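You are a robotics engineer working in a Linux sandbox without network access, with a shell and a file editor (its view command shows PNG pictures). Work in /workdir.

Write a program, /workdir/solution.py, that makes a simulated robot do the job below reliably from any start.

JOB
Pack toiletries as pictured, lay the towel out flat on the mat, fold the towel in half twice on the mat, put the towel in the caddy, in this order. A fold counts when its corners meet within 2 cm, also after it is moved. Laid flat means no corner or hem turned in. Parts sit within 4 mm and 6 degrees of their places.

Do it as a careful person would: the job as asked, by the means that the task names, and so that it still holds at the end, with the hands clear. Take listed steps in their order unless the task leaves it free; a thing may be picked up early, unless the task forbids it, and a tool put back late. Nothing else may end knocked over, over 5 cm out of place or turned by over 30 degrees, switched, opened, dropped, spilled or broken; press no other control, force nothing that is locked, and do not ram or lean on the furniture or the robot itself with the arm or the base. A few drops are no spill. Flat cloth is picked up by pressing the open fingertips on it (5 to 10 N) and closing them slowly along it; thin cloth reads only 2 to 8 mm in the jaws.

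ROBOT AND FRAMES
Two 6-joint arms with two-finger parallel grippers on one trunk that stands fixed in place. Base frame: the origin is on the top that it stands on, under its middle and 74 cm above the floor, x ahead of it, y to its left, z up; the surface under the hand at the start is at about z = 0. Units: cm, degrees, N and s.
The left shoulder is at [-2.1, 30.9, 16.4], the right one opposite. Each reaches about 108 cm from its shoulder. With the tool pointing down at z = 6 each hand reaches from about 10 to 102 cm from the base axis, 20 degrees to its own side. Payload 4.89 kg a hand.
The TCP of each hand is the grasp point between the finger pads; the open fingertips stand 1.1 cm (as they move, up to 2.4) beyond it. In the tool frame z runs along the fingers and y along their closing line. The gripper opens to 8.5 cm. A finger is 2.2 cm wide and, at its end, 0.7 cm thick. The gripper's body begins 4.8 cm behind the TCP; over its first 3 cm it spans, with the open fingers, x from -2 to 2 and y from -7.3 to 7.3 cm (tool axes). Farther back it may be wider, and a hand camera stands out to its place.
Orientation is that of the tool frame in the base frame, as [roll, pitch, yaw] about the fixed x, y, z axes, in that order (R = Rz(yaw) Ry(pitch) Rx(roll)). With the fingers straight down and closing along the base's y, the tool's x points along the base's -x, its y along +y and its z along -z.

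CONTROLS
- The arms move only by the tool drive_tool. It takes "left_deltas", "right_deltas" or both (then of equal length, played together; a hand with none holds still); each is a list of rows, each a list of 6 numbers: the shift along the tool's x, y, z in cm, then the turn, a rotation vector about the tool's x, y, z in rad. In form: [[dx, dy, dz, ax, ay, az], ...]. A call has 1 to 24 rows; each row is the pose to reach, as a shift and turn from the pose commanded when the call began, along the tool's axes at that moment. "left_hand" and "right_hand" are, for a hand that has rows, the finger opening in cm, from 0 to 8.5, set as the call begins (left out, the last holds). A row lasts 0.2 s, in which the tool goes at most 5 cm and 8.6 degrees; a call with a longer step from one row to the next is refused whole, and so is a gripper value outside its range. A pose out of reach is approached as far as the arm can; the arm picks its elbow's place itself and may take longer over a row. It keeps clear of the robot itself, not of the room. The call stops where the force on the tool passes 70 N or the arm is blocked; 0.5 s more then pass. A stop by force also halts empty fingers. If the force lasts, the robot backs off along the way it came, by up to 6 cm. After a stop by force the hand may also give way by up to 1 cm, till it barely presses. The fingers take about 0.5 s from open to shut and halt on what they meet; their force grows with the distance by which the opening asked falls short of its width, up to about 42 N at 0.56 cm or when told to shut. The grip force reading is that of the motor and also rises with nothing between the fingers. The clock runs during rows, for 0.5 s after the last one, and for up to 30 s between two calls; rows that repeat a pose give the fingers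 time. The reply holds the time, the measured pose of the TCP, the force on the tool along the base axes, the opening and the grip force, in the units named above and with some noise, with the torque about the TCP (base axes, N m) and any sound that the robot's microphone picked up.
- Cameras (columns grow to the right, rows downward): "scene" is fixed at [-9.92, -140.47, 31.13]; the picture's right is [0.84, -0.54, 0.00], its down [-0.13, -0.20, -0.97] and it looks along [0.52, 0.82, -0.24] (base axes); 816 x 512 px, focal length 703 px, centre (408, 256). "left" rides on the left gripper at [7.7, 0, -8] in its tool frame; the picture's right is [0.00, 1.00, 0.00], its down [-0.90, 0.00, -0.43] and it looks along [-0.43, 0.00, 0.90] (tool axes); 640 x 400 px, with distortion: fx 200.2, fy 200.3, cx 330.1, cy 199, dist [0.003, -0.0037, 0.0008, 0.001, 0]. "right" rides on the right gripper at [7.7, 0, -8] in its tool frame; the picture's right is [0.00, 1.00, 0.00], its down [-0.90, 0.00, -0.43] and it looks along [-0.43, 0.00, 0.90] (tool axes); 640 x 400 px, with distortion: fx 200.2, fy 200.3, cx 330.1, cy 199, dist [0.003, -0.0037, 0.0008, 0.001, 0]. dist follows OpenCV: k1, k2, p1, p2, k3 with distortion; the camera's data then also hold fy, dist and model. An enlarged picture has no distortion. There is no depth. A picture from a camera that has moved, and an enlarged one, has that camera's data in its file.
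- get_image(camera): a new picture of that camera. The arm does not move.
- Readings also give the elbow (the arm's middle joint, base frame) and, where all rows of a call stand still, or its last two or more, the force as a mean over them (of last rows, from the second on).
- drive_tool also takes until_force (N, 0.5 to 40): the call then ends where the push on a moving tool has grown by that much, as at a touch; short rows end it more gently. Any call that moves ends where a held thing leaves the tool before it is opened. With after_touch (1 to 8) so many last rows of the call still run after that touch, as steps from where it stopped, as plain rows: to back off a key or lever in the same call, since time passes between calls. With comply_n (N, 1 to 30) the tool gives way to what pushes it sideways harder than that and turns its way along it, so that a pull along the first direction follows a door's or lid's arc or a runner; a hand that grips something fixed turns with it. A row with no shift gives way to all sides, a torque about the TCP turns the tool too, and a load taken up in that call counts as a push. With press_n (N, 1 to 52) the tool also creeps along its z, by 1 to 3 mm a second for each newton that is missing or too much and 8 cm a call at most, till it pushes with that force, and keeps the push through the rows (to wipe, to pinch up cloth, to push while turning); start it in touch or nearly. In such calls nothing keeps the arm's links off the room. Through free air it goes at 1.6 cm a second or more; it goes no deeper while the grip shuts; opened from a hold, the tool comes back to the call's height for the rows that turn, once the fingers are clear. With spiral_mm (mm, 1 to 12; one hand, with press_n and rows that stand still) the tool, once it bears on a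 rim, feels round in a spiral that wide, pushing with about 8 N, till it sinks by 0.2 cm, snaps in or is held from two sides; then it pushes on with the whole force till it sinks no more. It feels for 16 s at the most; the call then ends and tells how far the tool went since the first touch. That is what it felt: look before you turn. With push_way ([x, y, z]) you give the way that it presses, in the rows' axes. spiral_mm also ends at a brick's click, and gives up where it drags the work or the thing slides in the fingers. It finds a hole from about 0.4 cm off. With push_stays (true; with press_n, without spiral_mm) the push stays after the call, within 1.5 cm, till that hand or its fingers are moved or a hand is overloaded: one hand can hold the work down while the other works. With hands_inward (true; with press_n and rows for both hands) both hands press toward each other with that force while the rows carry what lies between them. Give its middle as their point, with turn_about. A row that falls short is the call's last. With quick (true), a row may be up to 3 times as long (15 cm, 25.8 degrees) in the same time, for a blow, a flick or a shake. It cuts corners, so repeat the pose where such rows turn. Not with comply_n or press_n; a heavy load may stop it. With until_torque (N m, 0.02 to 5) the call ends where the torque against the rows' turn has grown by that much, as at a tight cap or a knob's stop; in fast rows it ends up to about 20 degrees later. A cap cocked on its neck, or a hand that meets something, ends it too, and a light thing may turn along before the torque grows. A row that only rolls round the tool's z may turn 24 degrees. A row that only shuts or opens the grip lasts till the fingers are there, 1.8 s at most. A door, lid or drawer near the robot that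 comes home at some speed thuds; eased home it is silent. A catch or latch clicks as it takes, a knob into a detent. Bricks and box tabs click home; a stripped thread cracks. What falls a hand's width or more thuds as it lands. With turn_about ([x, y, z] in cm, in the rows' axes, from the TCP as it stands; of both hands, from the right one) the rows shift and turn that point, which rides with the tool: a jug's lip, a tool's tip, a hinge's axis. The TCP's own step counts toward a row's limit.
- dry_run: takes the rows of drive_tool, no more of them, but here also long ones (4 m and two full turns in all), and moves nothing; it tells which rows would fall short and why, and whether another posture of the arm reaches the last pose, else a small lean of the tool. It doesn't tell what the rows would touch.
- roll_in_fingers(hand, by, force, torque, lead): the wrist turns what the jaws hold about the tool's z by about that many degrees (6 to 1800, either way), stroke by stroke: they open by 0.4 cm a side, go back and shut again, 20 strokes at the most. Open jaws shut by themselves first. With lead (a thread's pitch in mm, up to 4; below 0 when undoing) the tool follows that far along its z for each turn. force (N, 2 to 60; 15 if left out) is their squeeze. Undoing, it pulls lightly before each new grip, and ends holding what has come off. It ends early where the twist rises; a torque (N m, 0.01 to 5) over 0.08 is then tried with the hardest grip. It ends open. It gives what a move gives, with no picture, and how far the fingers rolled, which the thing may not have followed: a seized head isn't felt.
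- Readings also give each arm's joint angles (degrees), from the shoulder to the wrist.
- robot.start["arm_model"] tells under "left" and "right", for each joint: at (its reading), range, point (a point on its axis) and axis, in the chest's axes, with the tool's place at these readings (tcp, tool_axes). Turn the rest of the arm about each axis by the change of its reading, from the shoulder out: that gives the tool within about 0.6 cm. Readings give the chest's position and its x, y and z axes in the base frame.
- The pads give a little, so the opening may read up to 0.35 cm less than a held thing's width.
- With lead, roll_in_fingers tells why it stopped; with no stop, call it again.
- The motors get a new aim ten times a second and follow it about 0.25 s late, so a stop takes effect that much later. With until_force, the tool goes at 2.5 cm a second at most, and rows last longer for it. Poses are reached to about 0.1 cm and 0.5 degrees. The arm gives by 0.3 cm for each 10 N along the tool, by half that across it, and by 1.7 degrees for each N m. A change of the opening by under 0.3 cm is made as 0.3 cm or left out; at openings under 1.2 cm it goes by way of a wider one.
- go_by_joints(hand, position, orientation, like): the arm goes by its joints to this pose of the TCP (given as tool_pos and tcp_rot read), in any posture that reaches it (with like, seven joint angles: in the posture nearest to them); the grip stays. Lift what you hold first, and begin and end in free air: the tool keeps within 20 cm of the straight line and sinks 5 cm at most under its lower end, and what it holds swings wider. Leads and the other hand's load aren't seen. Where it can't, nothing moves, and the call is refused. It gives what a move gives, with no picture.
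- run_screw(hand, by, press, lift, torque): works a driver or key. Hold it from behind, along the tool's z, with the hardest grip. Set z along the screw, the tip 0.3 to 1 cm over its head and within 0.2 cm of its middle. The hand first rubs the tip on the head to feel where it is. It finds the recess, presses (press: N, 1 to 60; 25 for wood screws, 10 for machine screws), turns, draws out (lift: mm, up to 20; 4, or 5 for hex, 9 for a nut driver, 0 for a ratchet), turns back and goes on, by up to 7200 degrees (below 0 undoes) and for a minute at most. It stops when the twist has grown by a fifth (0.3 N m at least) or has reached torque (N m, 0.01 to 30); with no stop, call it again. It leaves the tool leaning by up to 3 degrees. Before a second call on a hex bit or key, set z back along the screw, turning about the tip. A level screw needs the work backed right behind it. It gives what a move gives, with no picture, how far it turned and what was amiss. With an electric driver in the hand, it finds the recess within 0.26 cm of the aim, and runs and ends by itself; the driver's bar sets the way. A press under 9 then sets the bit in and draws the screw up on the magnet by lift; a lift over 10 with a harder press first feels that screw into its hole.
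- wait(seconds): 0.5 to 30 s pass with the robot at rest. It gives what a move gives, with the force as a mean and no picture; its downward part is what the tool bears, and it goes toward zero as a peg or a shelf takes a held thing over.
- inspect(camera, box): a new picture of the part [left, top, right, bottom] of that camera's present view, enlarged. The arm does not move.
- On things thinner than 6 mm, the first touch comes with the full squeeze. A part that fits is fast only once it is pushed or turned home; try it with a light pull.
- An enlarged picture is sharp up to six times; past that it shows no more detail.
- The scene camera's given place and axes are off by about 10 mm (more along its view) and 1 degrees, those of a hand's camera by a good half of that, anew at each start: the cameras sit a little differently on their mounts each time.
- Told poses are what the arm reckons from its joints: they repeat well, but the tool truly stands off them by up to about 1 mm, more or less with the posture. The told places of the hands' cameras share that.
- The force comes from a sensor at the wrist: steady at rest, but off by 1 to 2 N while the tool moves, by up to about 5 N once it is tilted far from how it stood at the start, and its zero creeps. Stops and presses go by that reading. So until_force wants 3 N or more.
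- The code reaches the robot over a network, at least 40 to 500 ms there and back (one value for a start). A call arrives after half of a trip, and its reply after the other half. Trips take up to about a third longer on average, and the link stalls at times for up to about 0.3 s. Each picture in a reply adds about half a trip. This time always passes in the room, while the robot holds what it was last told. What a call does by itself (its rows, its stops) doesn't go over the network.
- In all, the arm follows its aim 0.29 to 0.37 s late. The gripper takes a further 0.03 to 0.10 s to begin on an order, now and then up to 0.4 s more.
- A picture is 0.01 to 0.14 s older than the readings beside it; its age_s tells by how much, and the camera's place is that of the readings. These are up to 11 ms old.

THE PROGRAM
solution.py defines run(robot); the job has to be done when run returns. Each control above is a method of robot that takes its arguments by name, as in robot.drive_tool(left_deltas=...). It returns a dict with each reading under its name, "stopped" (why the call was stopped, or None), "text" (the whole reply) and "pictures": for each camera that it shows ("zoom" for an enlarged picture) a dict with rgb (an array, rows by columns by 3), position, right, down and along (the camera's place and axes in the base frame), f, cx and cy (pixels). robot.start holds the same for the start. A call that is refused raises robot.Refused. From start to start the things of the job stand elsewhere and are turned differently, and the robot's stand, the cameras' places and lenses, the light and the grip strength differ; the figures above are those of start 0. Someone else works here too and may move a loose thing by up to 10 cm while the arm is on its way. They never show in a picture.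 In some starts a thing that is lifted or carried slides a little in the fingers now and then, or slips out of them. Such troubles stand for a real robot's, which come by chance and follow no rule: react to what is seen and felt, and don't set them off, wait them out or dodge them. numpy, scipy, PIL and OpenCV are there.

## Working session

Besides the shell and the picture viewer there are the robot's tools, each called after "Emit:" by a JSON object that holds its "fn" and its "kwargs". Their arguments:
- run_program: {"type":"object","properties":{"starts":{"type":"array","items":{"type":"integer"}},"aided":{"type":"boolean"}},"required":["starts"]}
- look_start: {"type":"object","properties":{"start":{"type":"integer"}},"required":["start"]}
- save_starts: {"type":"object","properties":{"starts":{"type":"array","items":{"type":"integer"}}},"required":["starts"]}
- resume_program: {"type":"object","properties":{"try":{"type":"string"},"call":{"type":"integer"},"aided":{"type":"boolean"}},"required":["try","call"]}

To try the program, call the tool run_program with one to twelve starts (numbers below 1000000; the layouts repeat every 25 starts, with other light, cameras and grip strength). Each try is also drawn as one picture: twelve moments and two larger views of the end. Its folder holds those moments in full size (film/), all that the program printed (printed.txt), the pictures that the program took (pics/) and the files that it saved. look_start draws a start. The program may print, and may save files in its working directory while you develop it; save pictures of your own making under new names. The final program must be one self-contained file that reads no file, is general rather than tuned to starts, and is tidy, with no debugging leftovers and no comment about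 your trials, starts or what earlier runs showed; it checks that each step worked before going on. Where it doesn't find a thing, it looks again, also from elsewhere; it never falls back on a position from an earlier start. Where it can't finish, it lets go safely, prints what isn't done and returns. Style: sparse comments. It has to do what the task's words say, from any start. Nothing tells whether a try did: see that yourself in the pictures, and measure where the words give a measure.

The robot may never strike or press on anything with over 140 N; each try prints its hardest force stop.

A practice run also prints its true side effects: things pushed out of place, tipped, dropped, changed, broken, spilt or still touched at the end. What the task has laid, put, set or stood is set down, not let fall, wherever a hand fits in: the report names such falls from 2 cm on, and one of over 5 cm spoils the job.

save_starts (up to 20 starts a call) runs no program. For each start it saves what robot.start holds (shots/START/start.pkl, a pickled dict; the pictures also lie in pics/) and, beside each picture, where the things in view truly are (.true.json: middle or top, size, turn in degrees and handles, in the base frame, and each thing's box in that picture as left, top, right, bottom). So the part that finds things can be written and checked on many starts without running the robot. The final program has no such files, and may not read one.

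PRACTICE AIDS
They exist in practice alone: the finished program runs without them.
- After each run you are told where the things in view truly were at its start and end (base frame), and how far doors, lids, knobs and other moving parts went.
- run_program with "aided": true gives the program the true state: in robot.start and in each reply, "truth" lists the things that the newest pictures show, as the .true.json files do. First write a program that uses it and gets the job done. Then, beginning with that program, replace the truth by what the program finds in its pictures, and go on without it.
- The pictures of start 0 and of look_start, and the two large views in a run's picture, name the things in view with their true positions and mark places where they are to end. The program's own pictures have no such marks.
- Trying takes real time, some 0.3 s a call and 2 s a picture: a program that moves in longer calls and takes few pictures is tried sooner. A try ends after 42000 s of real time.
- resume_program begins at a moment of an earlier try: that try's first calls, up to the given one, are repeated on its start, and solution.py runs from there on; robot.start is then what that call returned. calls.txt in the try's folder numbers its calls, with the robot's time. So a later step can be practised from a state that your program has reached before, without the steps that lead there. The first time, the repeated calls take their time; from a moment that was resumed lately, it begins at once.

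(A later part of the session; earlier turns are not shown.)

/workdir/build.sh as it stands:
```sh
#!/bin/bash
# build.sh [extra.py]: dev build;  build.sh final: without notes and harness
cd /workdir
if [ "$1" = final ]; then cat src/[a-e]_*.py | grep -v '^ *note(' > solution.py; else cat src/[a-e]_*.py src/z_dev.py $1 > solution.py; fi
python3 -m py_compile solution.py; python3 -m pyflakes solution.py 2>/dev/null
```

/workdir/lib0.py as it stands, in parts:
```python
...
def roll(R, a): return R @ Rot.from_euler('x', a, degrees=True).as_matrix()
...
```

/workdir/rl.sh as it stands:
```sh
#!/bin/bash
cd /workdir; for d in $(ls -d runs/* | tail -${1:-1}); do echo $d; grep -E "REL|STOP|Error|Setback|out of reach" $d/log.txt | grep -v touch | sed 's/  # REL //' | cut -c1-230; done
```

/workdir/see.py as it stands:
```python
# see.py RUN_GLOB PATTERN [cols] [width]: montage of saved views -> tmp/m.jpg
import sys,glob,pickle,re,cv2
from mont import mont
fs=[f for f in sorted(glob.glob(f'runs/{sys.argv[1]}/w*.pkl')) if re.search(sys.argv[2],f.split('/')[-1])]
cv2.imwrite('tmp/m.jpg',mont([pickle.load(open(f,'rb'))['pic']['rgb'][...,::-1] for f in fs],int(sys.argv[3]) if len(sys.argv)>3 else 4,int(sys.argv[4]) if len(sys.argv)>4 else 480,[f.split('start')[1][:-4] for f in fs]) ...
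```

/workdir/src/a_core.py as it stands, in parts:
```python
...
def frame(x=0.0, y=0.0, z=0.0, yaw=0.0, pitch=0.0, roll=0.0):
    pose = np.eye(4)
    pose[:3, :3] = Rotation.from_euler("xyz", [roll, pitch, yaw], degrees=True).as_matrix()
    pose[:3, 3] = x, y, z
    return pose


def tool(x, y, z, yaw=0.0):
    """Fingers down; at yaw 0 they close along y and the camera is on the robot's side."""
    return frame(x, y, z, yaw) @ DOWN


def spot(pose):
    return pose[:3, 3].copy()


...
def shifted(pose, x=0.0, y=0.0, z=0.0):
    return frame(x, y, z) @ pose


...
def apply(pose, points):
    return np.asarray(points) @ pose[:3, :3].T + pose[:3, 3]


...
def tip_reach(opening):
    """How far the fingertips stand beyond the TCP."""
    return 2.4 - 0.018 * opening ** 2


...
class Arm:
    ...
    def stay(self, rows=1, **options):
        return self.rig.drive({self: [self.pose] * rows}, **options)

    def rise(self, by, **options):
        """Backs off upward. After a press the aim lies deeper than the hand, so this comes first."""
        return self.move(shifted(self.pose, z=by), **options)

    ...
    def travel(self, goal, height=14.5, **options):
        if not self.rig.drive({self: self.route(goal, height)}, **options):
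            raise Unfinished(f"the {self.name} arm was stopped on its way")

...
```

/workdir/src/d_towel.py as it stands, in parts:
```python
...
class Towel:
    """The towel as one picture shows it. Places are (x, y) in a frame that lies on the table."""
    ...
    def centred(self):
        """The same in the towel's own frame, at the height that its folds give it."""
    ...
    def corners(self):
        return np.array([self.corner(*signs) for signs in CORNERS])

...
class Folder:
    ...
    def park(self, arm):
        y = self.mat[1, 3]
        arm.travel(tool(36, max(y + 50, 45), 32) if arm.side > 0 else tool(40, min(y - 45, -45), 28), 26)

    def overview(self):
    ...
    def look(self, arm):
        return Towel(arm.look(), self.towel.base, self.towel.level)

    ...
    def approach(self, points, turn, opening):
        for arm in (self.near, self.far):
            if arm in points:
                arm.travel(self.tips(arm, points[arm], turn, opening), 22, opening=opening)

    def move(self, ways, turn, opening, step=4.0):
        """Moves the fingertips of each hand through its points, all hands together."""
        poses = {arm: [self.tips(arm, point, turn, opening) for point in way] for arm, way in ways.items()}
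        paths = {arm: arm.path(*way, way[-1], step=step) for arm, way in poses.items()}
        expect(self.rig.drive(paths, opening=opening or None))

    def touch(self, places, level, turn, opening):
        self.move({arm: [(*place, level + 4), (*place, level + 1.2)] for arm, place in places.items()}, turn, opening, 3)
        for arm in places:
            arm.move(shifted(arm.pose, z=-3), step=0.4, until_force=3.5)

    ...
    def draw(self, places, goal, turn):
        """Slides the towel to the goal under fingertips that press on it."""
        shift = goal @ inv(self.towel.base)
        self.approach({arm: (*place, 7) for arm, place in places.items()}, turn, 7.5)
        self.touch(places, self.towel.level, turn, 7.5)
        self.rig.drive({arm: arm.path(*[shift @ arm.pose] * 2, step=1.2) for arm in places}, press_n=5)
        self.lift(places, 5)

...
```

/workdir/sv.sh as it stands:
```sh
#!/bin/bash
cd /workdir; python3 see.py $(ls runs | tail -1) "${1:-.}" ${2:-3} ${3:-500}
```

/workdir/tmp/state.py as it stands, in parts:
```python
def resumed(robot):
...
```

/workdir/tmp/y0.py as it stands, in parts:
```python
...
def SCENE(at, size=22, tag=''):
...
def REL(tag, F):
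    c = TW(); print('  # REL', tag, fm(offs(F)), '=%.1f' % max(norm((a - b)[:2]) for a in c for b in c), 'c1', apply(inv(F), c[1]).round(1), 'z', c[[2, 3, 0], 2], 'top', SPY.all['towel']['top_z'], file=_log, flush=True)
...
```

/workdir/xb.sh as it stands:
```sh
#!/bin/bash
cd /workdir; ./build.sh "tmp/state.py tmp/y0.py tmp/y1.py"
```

View /workdir/tmp/m.jpg

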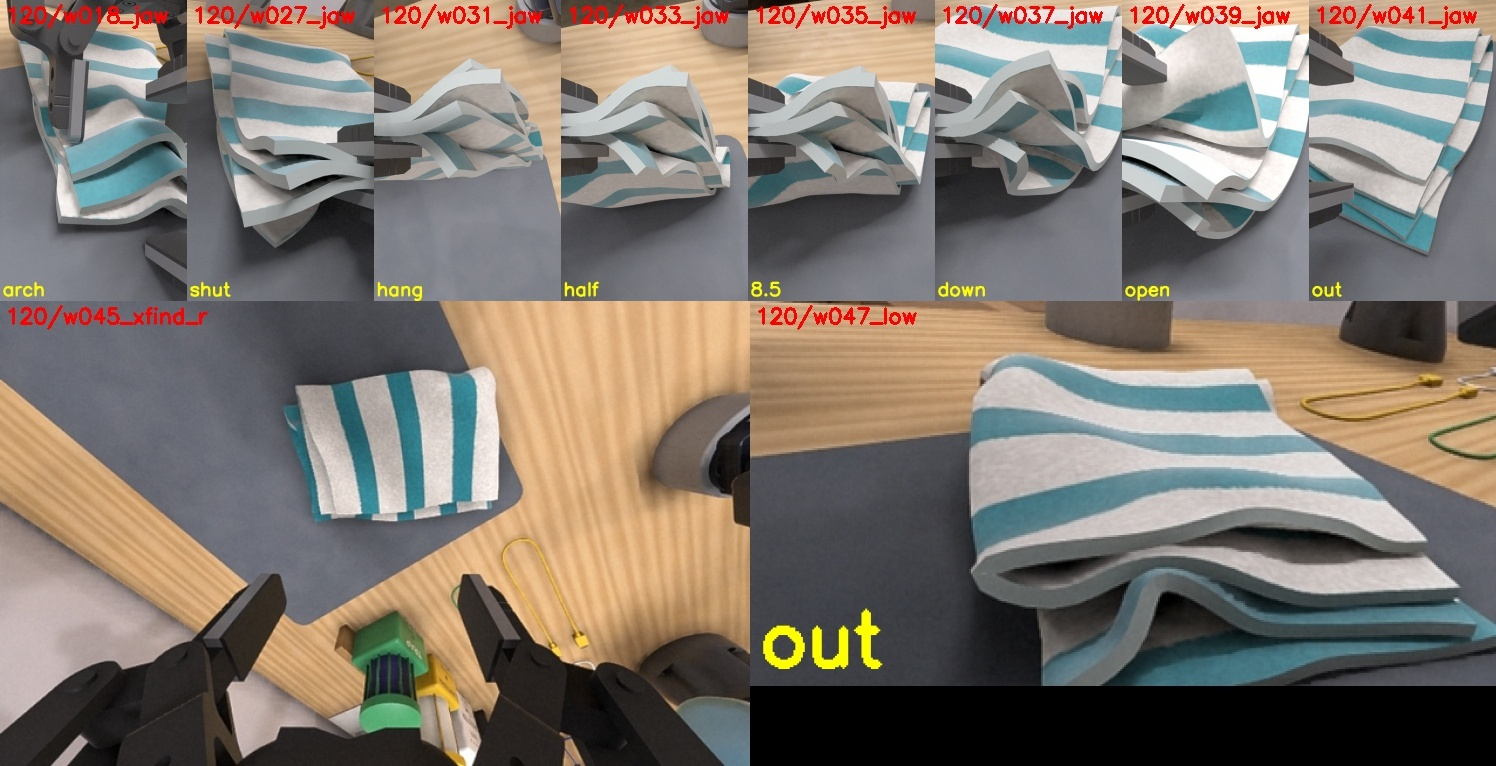

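```bash
cd /workdir
cp -r src tmp/src_084
cat >> tmp/y0.py <<'E'
def xpresent2(f):
    arm = f.rig.right; goal = frame(35, f.mat[1, 3] - 11, 0, -179); f.park(f.rig.left)
    f.draw({arm: (0, 0)}, goal, 90) if 0 else None
    f.approach({arm: (0, 0, 7)}, 90, 7.5); f.touch({arm: (0, 0)}, 1.8, 90, 7.5)
    base = f.towel.base; held = inv(base) @ arm.pose
    mid = frame(*(spot(base) + spot(goal)) / 2, -90)
    arm.move(mid @ held, goal @ held, step=1.2, press_n=5); arm.rise(5)
    arm.travel(tool(*goal[:2, 3] + (4, 0), 20), opening=7)
    f.towel = Towel(arm.look(), goal).centred(); return f.towel.base
def xturn(f, base):
    arm, C = f.rig.right, f.packer.caddy; held = inv(base) @ arm.pose
    def at(phi): c, s = np.cos(np.radians(phi)), np.sin(np.radians(phi)); return C @ frame(-4.5, -8.5 + (22.5 * c + 14.5 * s) / 2, 0, 180 + phi)
    for ps in ((15, 30), (45, 60), (75, 90)):
        arm.move(*[at(p) @ held for p in ps], step=1, press_n=5); REL(f'turn {ps[-1]}', at(ps[-1])); SCENE(apply(C, (-4, 3, 3)), 18, str(ps[-1]))
    arm.rise(6); return at(90)
E
cat > tmp/y1.py <<'E'
def dev_run(robot):
    f = resumed(robot); arm, C = f.rig.right, f.packer.caddy; f.overview(); REL('start', f.towel.base)
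    B = xpresent2(f); REL('before', B); y0 = f.towel.corners[[0, 3], 1].mean() - 5.5
    H = lambda F, x, y, z, o=1.6: F @ tool(x, y, z + tip_reach(o), 180)
    arm.travel(H(B, 0, y0, 5, 7), 9); arm.move(H(B, 0, y0, 0.3, 7), step=0.4, until_force=3.5)
    arm.stay(2, opening=0, press_n=7); arm.rise(0.6); REL(f'pinched {arm.opening}', B)
    arm.move(H(B, 0, y0, 7), step=1.2); REL('lifted', B); SCENE(apply(B, (0, 3, 3)), 18, 'lift')
    G = C @ frame(-4.5, 3.5, 0, 180)
    arm.move(H(G, 0, -10, 7), step=1.5); REL('at wall', G); SCENE(apply(C, (-4, 10, 3)), 18, 'wall')
    arm.move(H(G, 0, y0 - 2.2, 6), step=1.5); REL('over', G); SCENE(apply(C, (-4, 5, 3)), 18, 'over')
    arm.move(H(G, 0, y0 - 2.7, 3), H(G, 0, y0 - 2.7, 0.3), step=0.4, until_force=3.5); REL('down', G); SCENE(apply(C, (-4, 3, 3)), 18, 'down')
    for o in (3.4, 5.2, 7): arm.move(shifted(arm.pose, *0.9 * G[:2, 1]), opening=o, press_n=5)
    REL('spread', G); SCENE(apply(C, (-4, 3, 3)), 18, 'spread')
    E = xturn(f, G); arm.travel(C @ tool(-4, 4, 16, 90)); arm.look(); REL('end', E)
E
./xb.sh
```

```text
(no output)
```

Emit:
{"fn": "resume_program", "kwargs": {"try": "060_start120", "call": 186, "aided": true}}

```text
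start 120: the program ran to its end; ended at 443 s after 38 calls; force stops 0; side effects: none; picture: runs/085_start120/film.png
truly, at the start (base frame, cm): caddy middle [26.9, -92.2, 1.6], turned -95.0 degrees; soap dish middle [31.5, -68.5, 1.3], turned -90.0 degrees; pink soap middle [40.0, -68.5, 1.6], turned -85.0 degrees; travel shampoo middle [46.0, -76.6, 5.1], turned 0.0 degrees; soap dish lid middle [48.3, -68.5, 1.5], turned -90.0 degrees; shampoo cap middle [35.0, -76.6, 1.3], turned 90.0 degrees; towel middle [32.4, -21.6, 0.4], its own corners [[18.9, 1.6, 0.6], [17.9, -42.5, 0.4], [45.4, -44.2, 0.4], [46.3, -0.2, 0.3]], 100% lying open; mat top [38.5, -33.0, 0.2], turned -90.0 degrees; caddy top [22.2, -91.8, 0.4], turned -95.0 degrees; mosquito trap middle [47.0, 4.5, 6.8], turned -90.0 degrees; emergency lantern middle [47.3, 16.4, 7.5], turned -90.0 degrees; green lead middle [32.0, 13.8, 0.2]; white toiletry tray middle [40.0, -71.0, 0.6], turned -90.0 degrees; yellow lead middle [22.5, 10.3, 0.2]; wifi router middle [48.1, 27.8, 7.3], turned -90.0 degrees
truly, at the end (base frame, cm): caddy middle [26.8, -92.3, 1.6], turned -95.0 degrees; soap dish middle [39.8, -89.6, 1.3], turned -96.0 degrees; travel shampoo middle [38.9, -99.2, 5.1], turned -95.0 degrees; soap dish lid middle [39.8, -89.6, 2.6], turned -96.0 degrees; shampoo cap middle [38.9, -99.2, 9.5], turned 85.0 degrees; towel middle [23.2, -91.9, 2.3], its own corners [[21.4, -83.2, 5.7], [21.1, -82.2, 4.2], [21.3, -82.5, 4.9], [20.3, -82.6, 5.2]], 22% lying open; mat top [38.5, -33.0, 0.2], turned -90.0 degrees; caddy top [22.2, -91.9, 0.4], turned -95.0 degrees; white toiletry tray middle [40.0, -71.0, 0.6], turned -90.0 degrees; charging chart middle [63.9, 39.0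, 18.7], turned -90.0 degrees; battery pack middle [47.1, 61.2, 6.9], turned -90.0 degrees; wifi router middle [48.1, 27.8, 7.3], turned -90.0 degrees; green small plug middle [34.2, 28.5, 0.5], turned 0.0 degrees; green wide plug middle [29.8, 28.7, 0.5], turned 0.0 degrees; yellow small plug middle [24.7, 24.2, 0.6], turned 0.0 degrees; emergency lantern middle [47.3, 16.4, 7.5], turned -90.0 degrees
```

```bash
cd /workdir && rm -f tmp/m.jpg; ./rl.sh; ./sv.sh "side|dev_run" 3 480 2>/dev/null
```

```text
runs/085_start120
start (0.1 0.5)(-0.4 -0.5)(0.3 -0.6) =1.1 c1 [-6.6 -9.7  0.4] z [1.  1.6 2.2] top 3.4
before (-0.2 0.8)(-0.4 -0.5)(0.0 -0.5) =1.4 c1 [-6.6 -9.6  0.4] z [1.  1.6 2.2] top 3.3
pinched 1.59 (-0.2 0.9)(-0.4 -0.4)(-0.0 -0.4) =1.3 c1 [-6.8 -7.6  0.4] z [1.  1.6 2.2] top 5.5
lifted (-0.3 0.6)(-0.4 -0.4)(-0.1 -0.5) =1.2 c1 [-7.5 -5.   0.4] z [1.  1.6 2.1] top 10.5
at wall (-0.4 0.9)(-0.5 -0.0)(0.1 -0.2) =1.2 c1 [ -7.6 -20.4   0.7] z [1.3 1.8 2.3] top 10.4
over (-0.3 1.2)(-0.4 -0.2)(0.2 -0.3) =1.6 c1 [-7.6 -8.5  1.6] z [3.6 4.  5.1] top 9.5
down (-0.4 1.7)(-0.4 0.1)(0.2 0.0) =1.7 c1 [-7.5 -8.5  2. ] z [4.5 4.9 5.6] top 6.8
spread (-0.3 1.3)(-0.5 -0.0)(0.2 -0.2) =1.6 c1 [-7.4 -8.6  1.8] z [4.1 4.6 5.4] top 6.5
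turn 30 (0.3 1.1)(-0.5 0.0)(0.1 -0.4) =1.5 c1 [-10.   -2.9   1.5] z [3.5 4.  5.2] top 6.4
turn 60 (0.3 0.2)(-1.0 -0.2)(-0.2 -1.0) =1.4 c1 [-10.2  -0.4   0.9] z [3.7 4.  5.3] top 6.0
turn 90 (0.9 0.3)(0.2 0.1)(0.5 -0.9) =1.2 c1 [-10.6  -2.1   4.2] z [4.8 5.1 5.6] top 6.0
end (1.0 0.4)(0.3 0.2)(0.5 -0.8) =1.3 c1 [-10.6  -2.2   4.2] z [4.9 5.2 5.7] top 6.1
9
```

View /workdir/tmp/m.jpg

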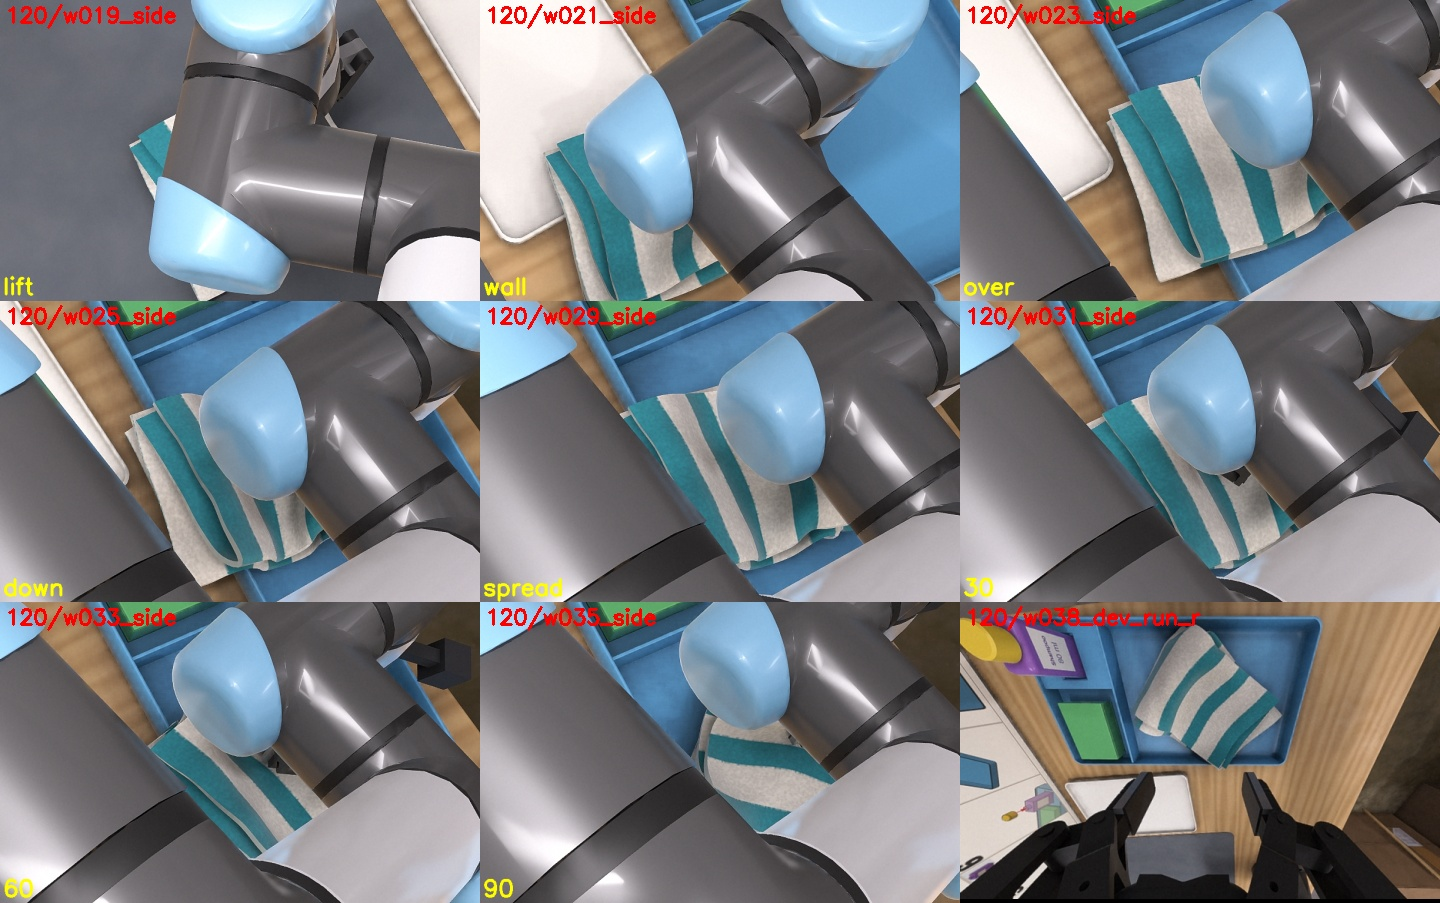

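```bash
cd /workdir && ls && wc -l src/*.py && cat src/a_core.py
```

```text
__pycache__
build.sh
crop.py
ed.py
ends.py
exp1.py
f1.py
f2.py
last.sh
lg.sh
lib0.py
mkstate.py
mont.py
pics
rl.sh
runs
s2.py
see.py
shots
sm.sh
solution.py
src
st.py
start0
sv.sh
tab.py
tab2.py
tmp
tr.py
tv.py
two.sh
xb.sh
  236 src/a_core.py
  237 src/b_vision.py
  350 src/c_pack.py
  415 src/d_towel.py
   11 src/e_run.py
   56 src/z_dev.py
 1305 total
"""Packs the toiletries, lays the towel on the mat, folds it twice and puts it in the caddy.

Lengths are in cm and angles in degrees. A pose is a 4 x 4 matrix in the base frame.
"""
from dataclasses import dataclass

import cv2
import numpy as np
from numpy.linalg import inv, norm
from scipy.ndimage import gaussian_filter1d, map_coordinates
from scipy.spatial import ConvexHull
from scipy.spatial.transform import Rotation


class Unfinished(Exception):
    """A step of the job can't be brought to its end."""


class Setback(Exception):
    """One attempt at a step went wrong; the step may be tried again."""


def expect(condition):
    if not condition:
        raise Setback


# ---------------------------------------------------------------- geometry

DOWN = np.diag([-1.0, 1.0, -1.0, 1.0])
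CAMERA_OFFSET = 7.7


def frame(x=0.0, y=0.0, z=0.0, yaw=0.0, pitch=0.0, roll=0.0):
    pose = np.eye(4)
    pose[:3, :3] = Rotation.from_euler("xyz", [roll, pitch, yaw], degrees=True).as_matrix()
    pose[:3, 3] = x, y, z
    return pose


def tool(x, y, z, yaw=0.0):
    """Fingers down; at yaw 0 they close along y and the camera is on the robot's side."""
    return frame(x, y, z, yaw) @ DOWN


def spot(pose):
    return pose[:3, 3].copy()


def bearing(vector):
    return np.degrees(np.arctan2(vector[1], vector[0]))


def heading(pose):
    return wrap(bearing(pose[:, 1]) - 90)


def wrap(angle, period=360):
    return (angle + period / 2) % period - period / 2


def unit(vector):
    return np.asarray(vector) / (norm(vector, axis=-1, keepdims=True) + 1e-12)


def shifted(pose, x=0.0, y=0.0, z=0.0):
    return frame(x, y, z) @ pose


def at_height(pose, z):
    return shifted(pose, z=z - pose[2, 3])


def turned(pose, turn):
    """The pose turned in its place by a rotation vector in base axes."""
    pose = pose.copy()
    pose[:3, :3] = Rotation.from_rotvec(turn, degrees=True).as_matrix() @ pose[:3, :3]
    return pose


def offset(values):
    return turned(frame(*values[:3]), values[3:6])


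def turn_between(a, b):
    return Rotation.from_matrix(b[:3, :3] @ a[:3, :3].T).as_rotvec(degrees=True)


def nearest_turn(pose, yaw):
    """Of a pose and its half turn, the one that heads nearer to this yaw."""
    return pose if abs(wrap(heading(pose) - yaw)) <= 90 else pose @ frame(yaw=180)


def tilt(pose):
    return np.degrees(np.arccos(np.clip(pose[2, 2], -1, 1)))


def apart(a, b):
    return norm(spot(a) - spot(b))


def apply(pose, points):
    return np.asarray(points) @ pose[:3, :3].T + pose[:3, 3]


def line(a, b, step=4.0):
    shift, turn = spot(b) - spot(a), turn_between(a, b)
    rows = int(max(norm(shift) / step, norm(turn) / 7.5)) + 1
    return [turned(shifted(a, *shift * k), turn * k) for k in np.arange(1, rows + 1) / rows]


def block(length, width, bottom, top, corner=0.0, edge=0.0):
    """Points that span a box with rounded upright corners and rounded level edges."""
    points = []
    for lean in np.radians([0, 30, 60, 90] if edge else [0]):
        radius, inset = corner - edge * (1 - np.cos(lean)), edge * (1 - np.sin(lean))
        for angle in np.radians(np.arange(0, 91, 15) if corner else [0]):
            x = length / 2 - corner + radius * np.cos(angle)
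            y = width / 2 - corner + radius * np.sin(angle)
            points += [(i * x, j * y, z) for i in (-1, 1) for j in (-1, 1)
                       for z in (bottom + inset, top - inset)]
    return np.array(points)


def tip_reach(opening):
    """How far the fingertips stand beyond the TCP."""
    return 2.4 - 0.018 * opening ** 2


def hand_shape(opening):
    """Convex pieces of the gripper in the tool frame."""
    tip, inner = tip_reach(opening), opening / 2
    pad = [(x, y, z) for x in (-1.1, 1.1)
           for y, z in ((inner, tip), (inner + 0.7, tip), (inner, tip - 3.8), (inner + 2, tip - 3.8))]
    link = [(x, y, z) for x in (-1.9, 1.9)
            for y, z in ((inner + 0.3, tip - 3.8), (inner + 3, tip - 4.5), (inner + 3, -7.5), (0, -7))]
    palm = block(7.5, 7.5, -15, -6.5, 3.7)
    return [np.array(piece) * (1, side, 1) for piece in (pad, link) for side in (-1, 1)] + [
        np.vstack([palm, block(4, 6, -5, -4.8)])]


# ---------------------------------------------------------------- motion

class Rig:
    """The robot, its two arms and their latest readings."""

    def __init__(self, robot):
        self.robot = robot
        self.readings = dict(robot.start)
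        self.left, self.right = Arm(self, "left", 1), Arm(self, "right", -1)
        self.clicks = 0

    def drive(self, paths, opening=None, **options):
        """Plays each arm's list of poses, all together; tells whether they ran to their end."""
        rows = max(map(len, paths.values()))
        paths = {arm: [arm.pose] + path + path[-1:] * (rows - len(path)) for arm, path in paths.items()}
        for first in range(0, rows, 24):
            call = dict(options)
            for arm, path in paths.items():
                steps = inv(path[first]) @ np.array(path[first + 1:first + 25])
                turns = Rotation.from_matrix(steps[:, :3, :3]).as_rotvec()
                call[f"{arm.name}_deltas"] = np.hstack([steps[:, :3, 3], turns]).round(5).tolist()
                if opening is not None and first == 0:
                    call[f"{arm.name}_hand"] = float(opening)
            self.readings = self.robot.drive_tool(**call)
            self.clicks += "snap" in str(self.readings.get("heard"))
            if self.readings["stopped"] or "out of reach" in self.readings["text"]:
                return False
        return True


class Arm:
    NEAREST = 26.0

    def __init__(self, rig, name, side):
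        self.rig, self.name, self.side = rig, name, side
        self.foot = np.array([6.0, 42.0 * side])
        self.mount, self.cast = np.eye(4), None

    def reading(self, key):
        return self.rig.readings[f"{self.name}_{key}"]

    @property
    def pose(self):
        return frame(*self.reading("tool_pos"), *self.reading("tcp_rot")[::-1])

    @property
    def opening(self):
        return self.reading("opening")

    def path(self, *poses, step=4.0):
        ends = [self.pose, *poses]
        return [pose for a, b in zip(ends, poses) for pose in line(a, b, step)]

    def move(self, *poses, step=4.0, **options):
        return self.rig.drive({self: self.path(*poses, poses[-1], step=step)}, **options)

    def stay(self, rows=1, **options):
        return self.rig.drive({self: [self.pose] * rows}, **options)

    def rise(self, by, **options):
        """Backs off upward. After a press the aim lies deeper than the hand, so this comes first."""
        return self.move(shifted(self.pose, z=by), **options)

    def route(self, goal, height):
        """A path up to a free height, around the arm's own foot and down to the goal."""
        start = self.pose
        ends = [at_height(pose, max(height, pose[2, 3])) for pose in (start, goal)]
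        keep = min(29, *(norm(pose[:2, 3] - self.foot) for pose in ends))
        middle = []
        for pose in line(*ends, 3.8):
            outward = pose[:2, 3] - self.foot
            middle.append(shifted(pose, *unit(outward) * max(0, keep - norm(outward))))
        return self.path(ends[0], *middle, goal, step=4.6) + [goal]

    def travel(self, goal, height=14.5, **options):
        if not self.rig.drive({self: self.route(goal, height)}, **options):
            raise Unfinished(f"the {self.name} arm was stopped on its way")

    def within_reach(self, pose):
        """Close to its own foot the arm gets down only with the wrist leaning outward."""
        outward = pose[:2, 3] - self.foot
        lean = np.clip(3 * (self.NEAREST - norm(outward)), 0, 30)
        return turned(pose, lean * unit([-outward[1], outward[0], 0]))

    def look(self, at=None):
        """A picture of the hand's camera: its whole view, or the part around a point."""
        box = [0, 0, 640, 400]
        if at is not None:
            x, y, z = apply(inv(self.pose @ frame(CAMERA_OFFSET, 0, -8, pitch=-25.6)), at)
            left = int(np.clip(110 + 200 * y / z, 0, 200))
            top = int(np.clip(62 - 200 * x / z, 0, 125))
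            box = [left, top, left + 440, top + 275]
        return View(self, self.rig.robot.inspect(camera=self.name, box=box)["pictures"]["zoom"])
```

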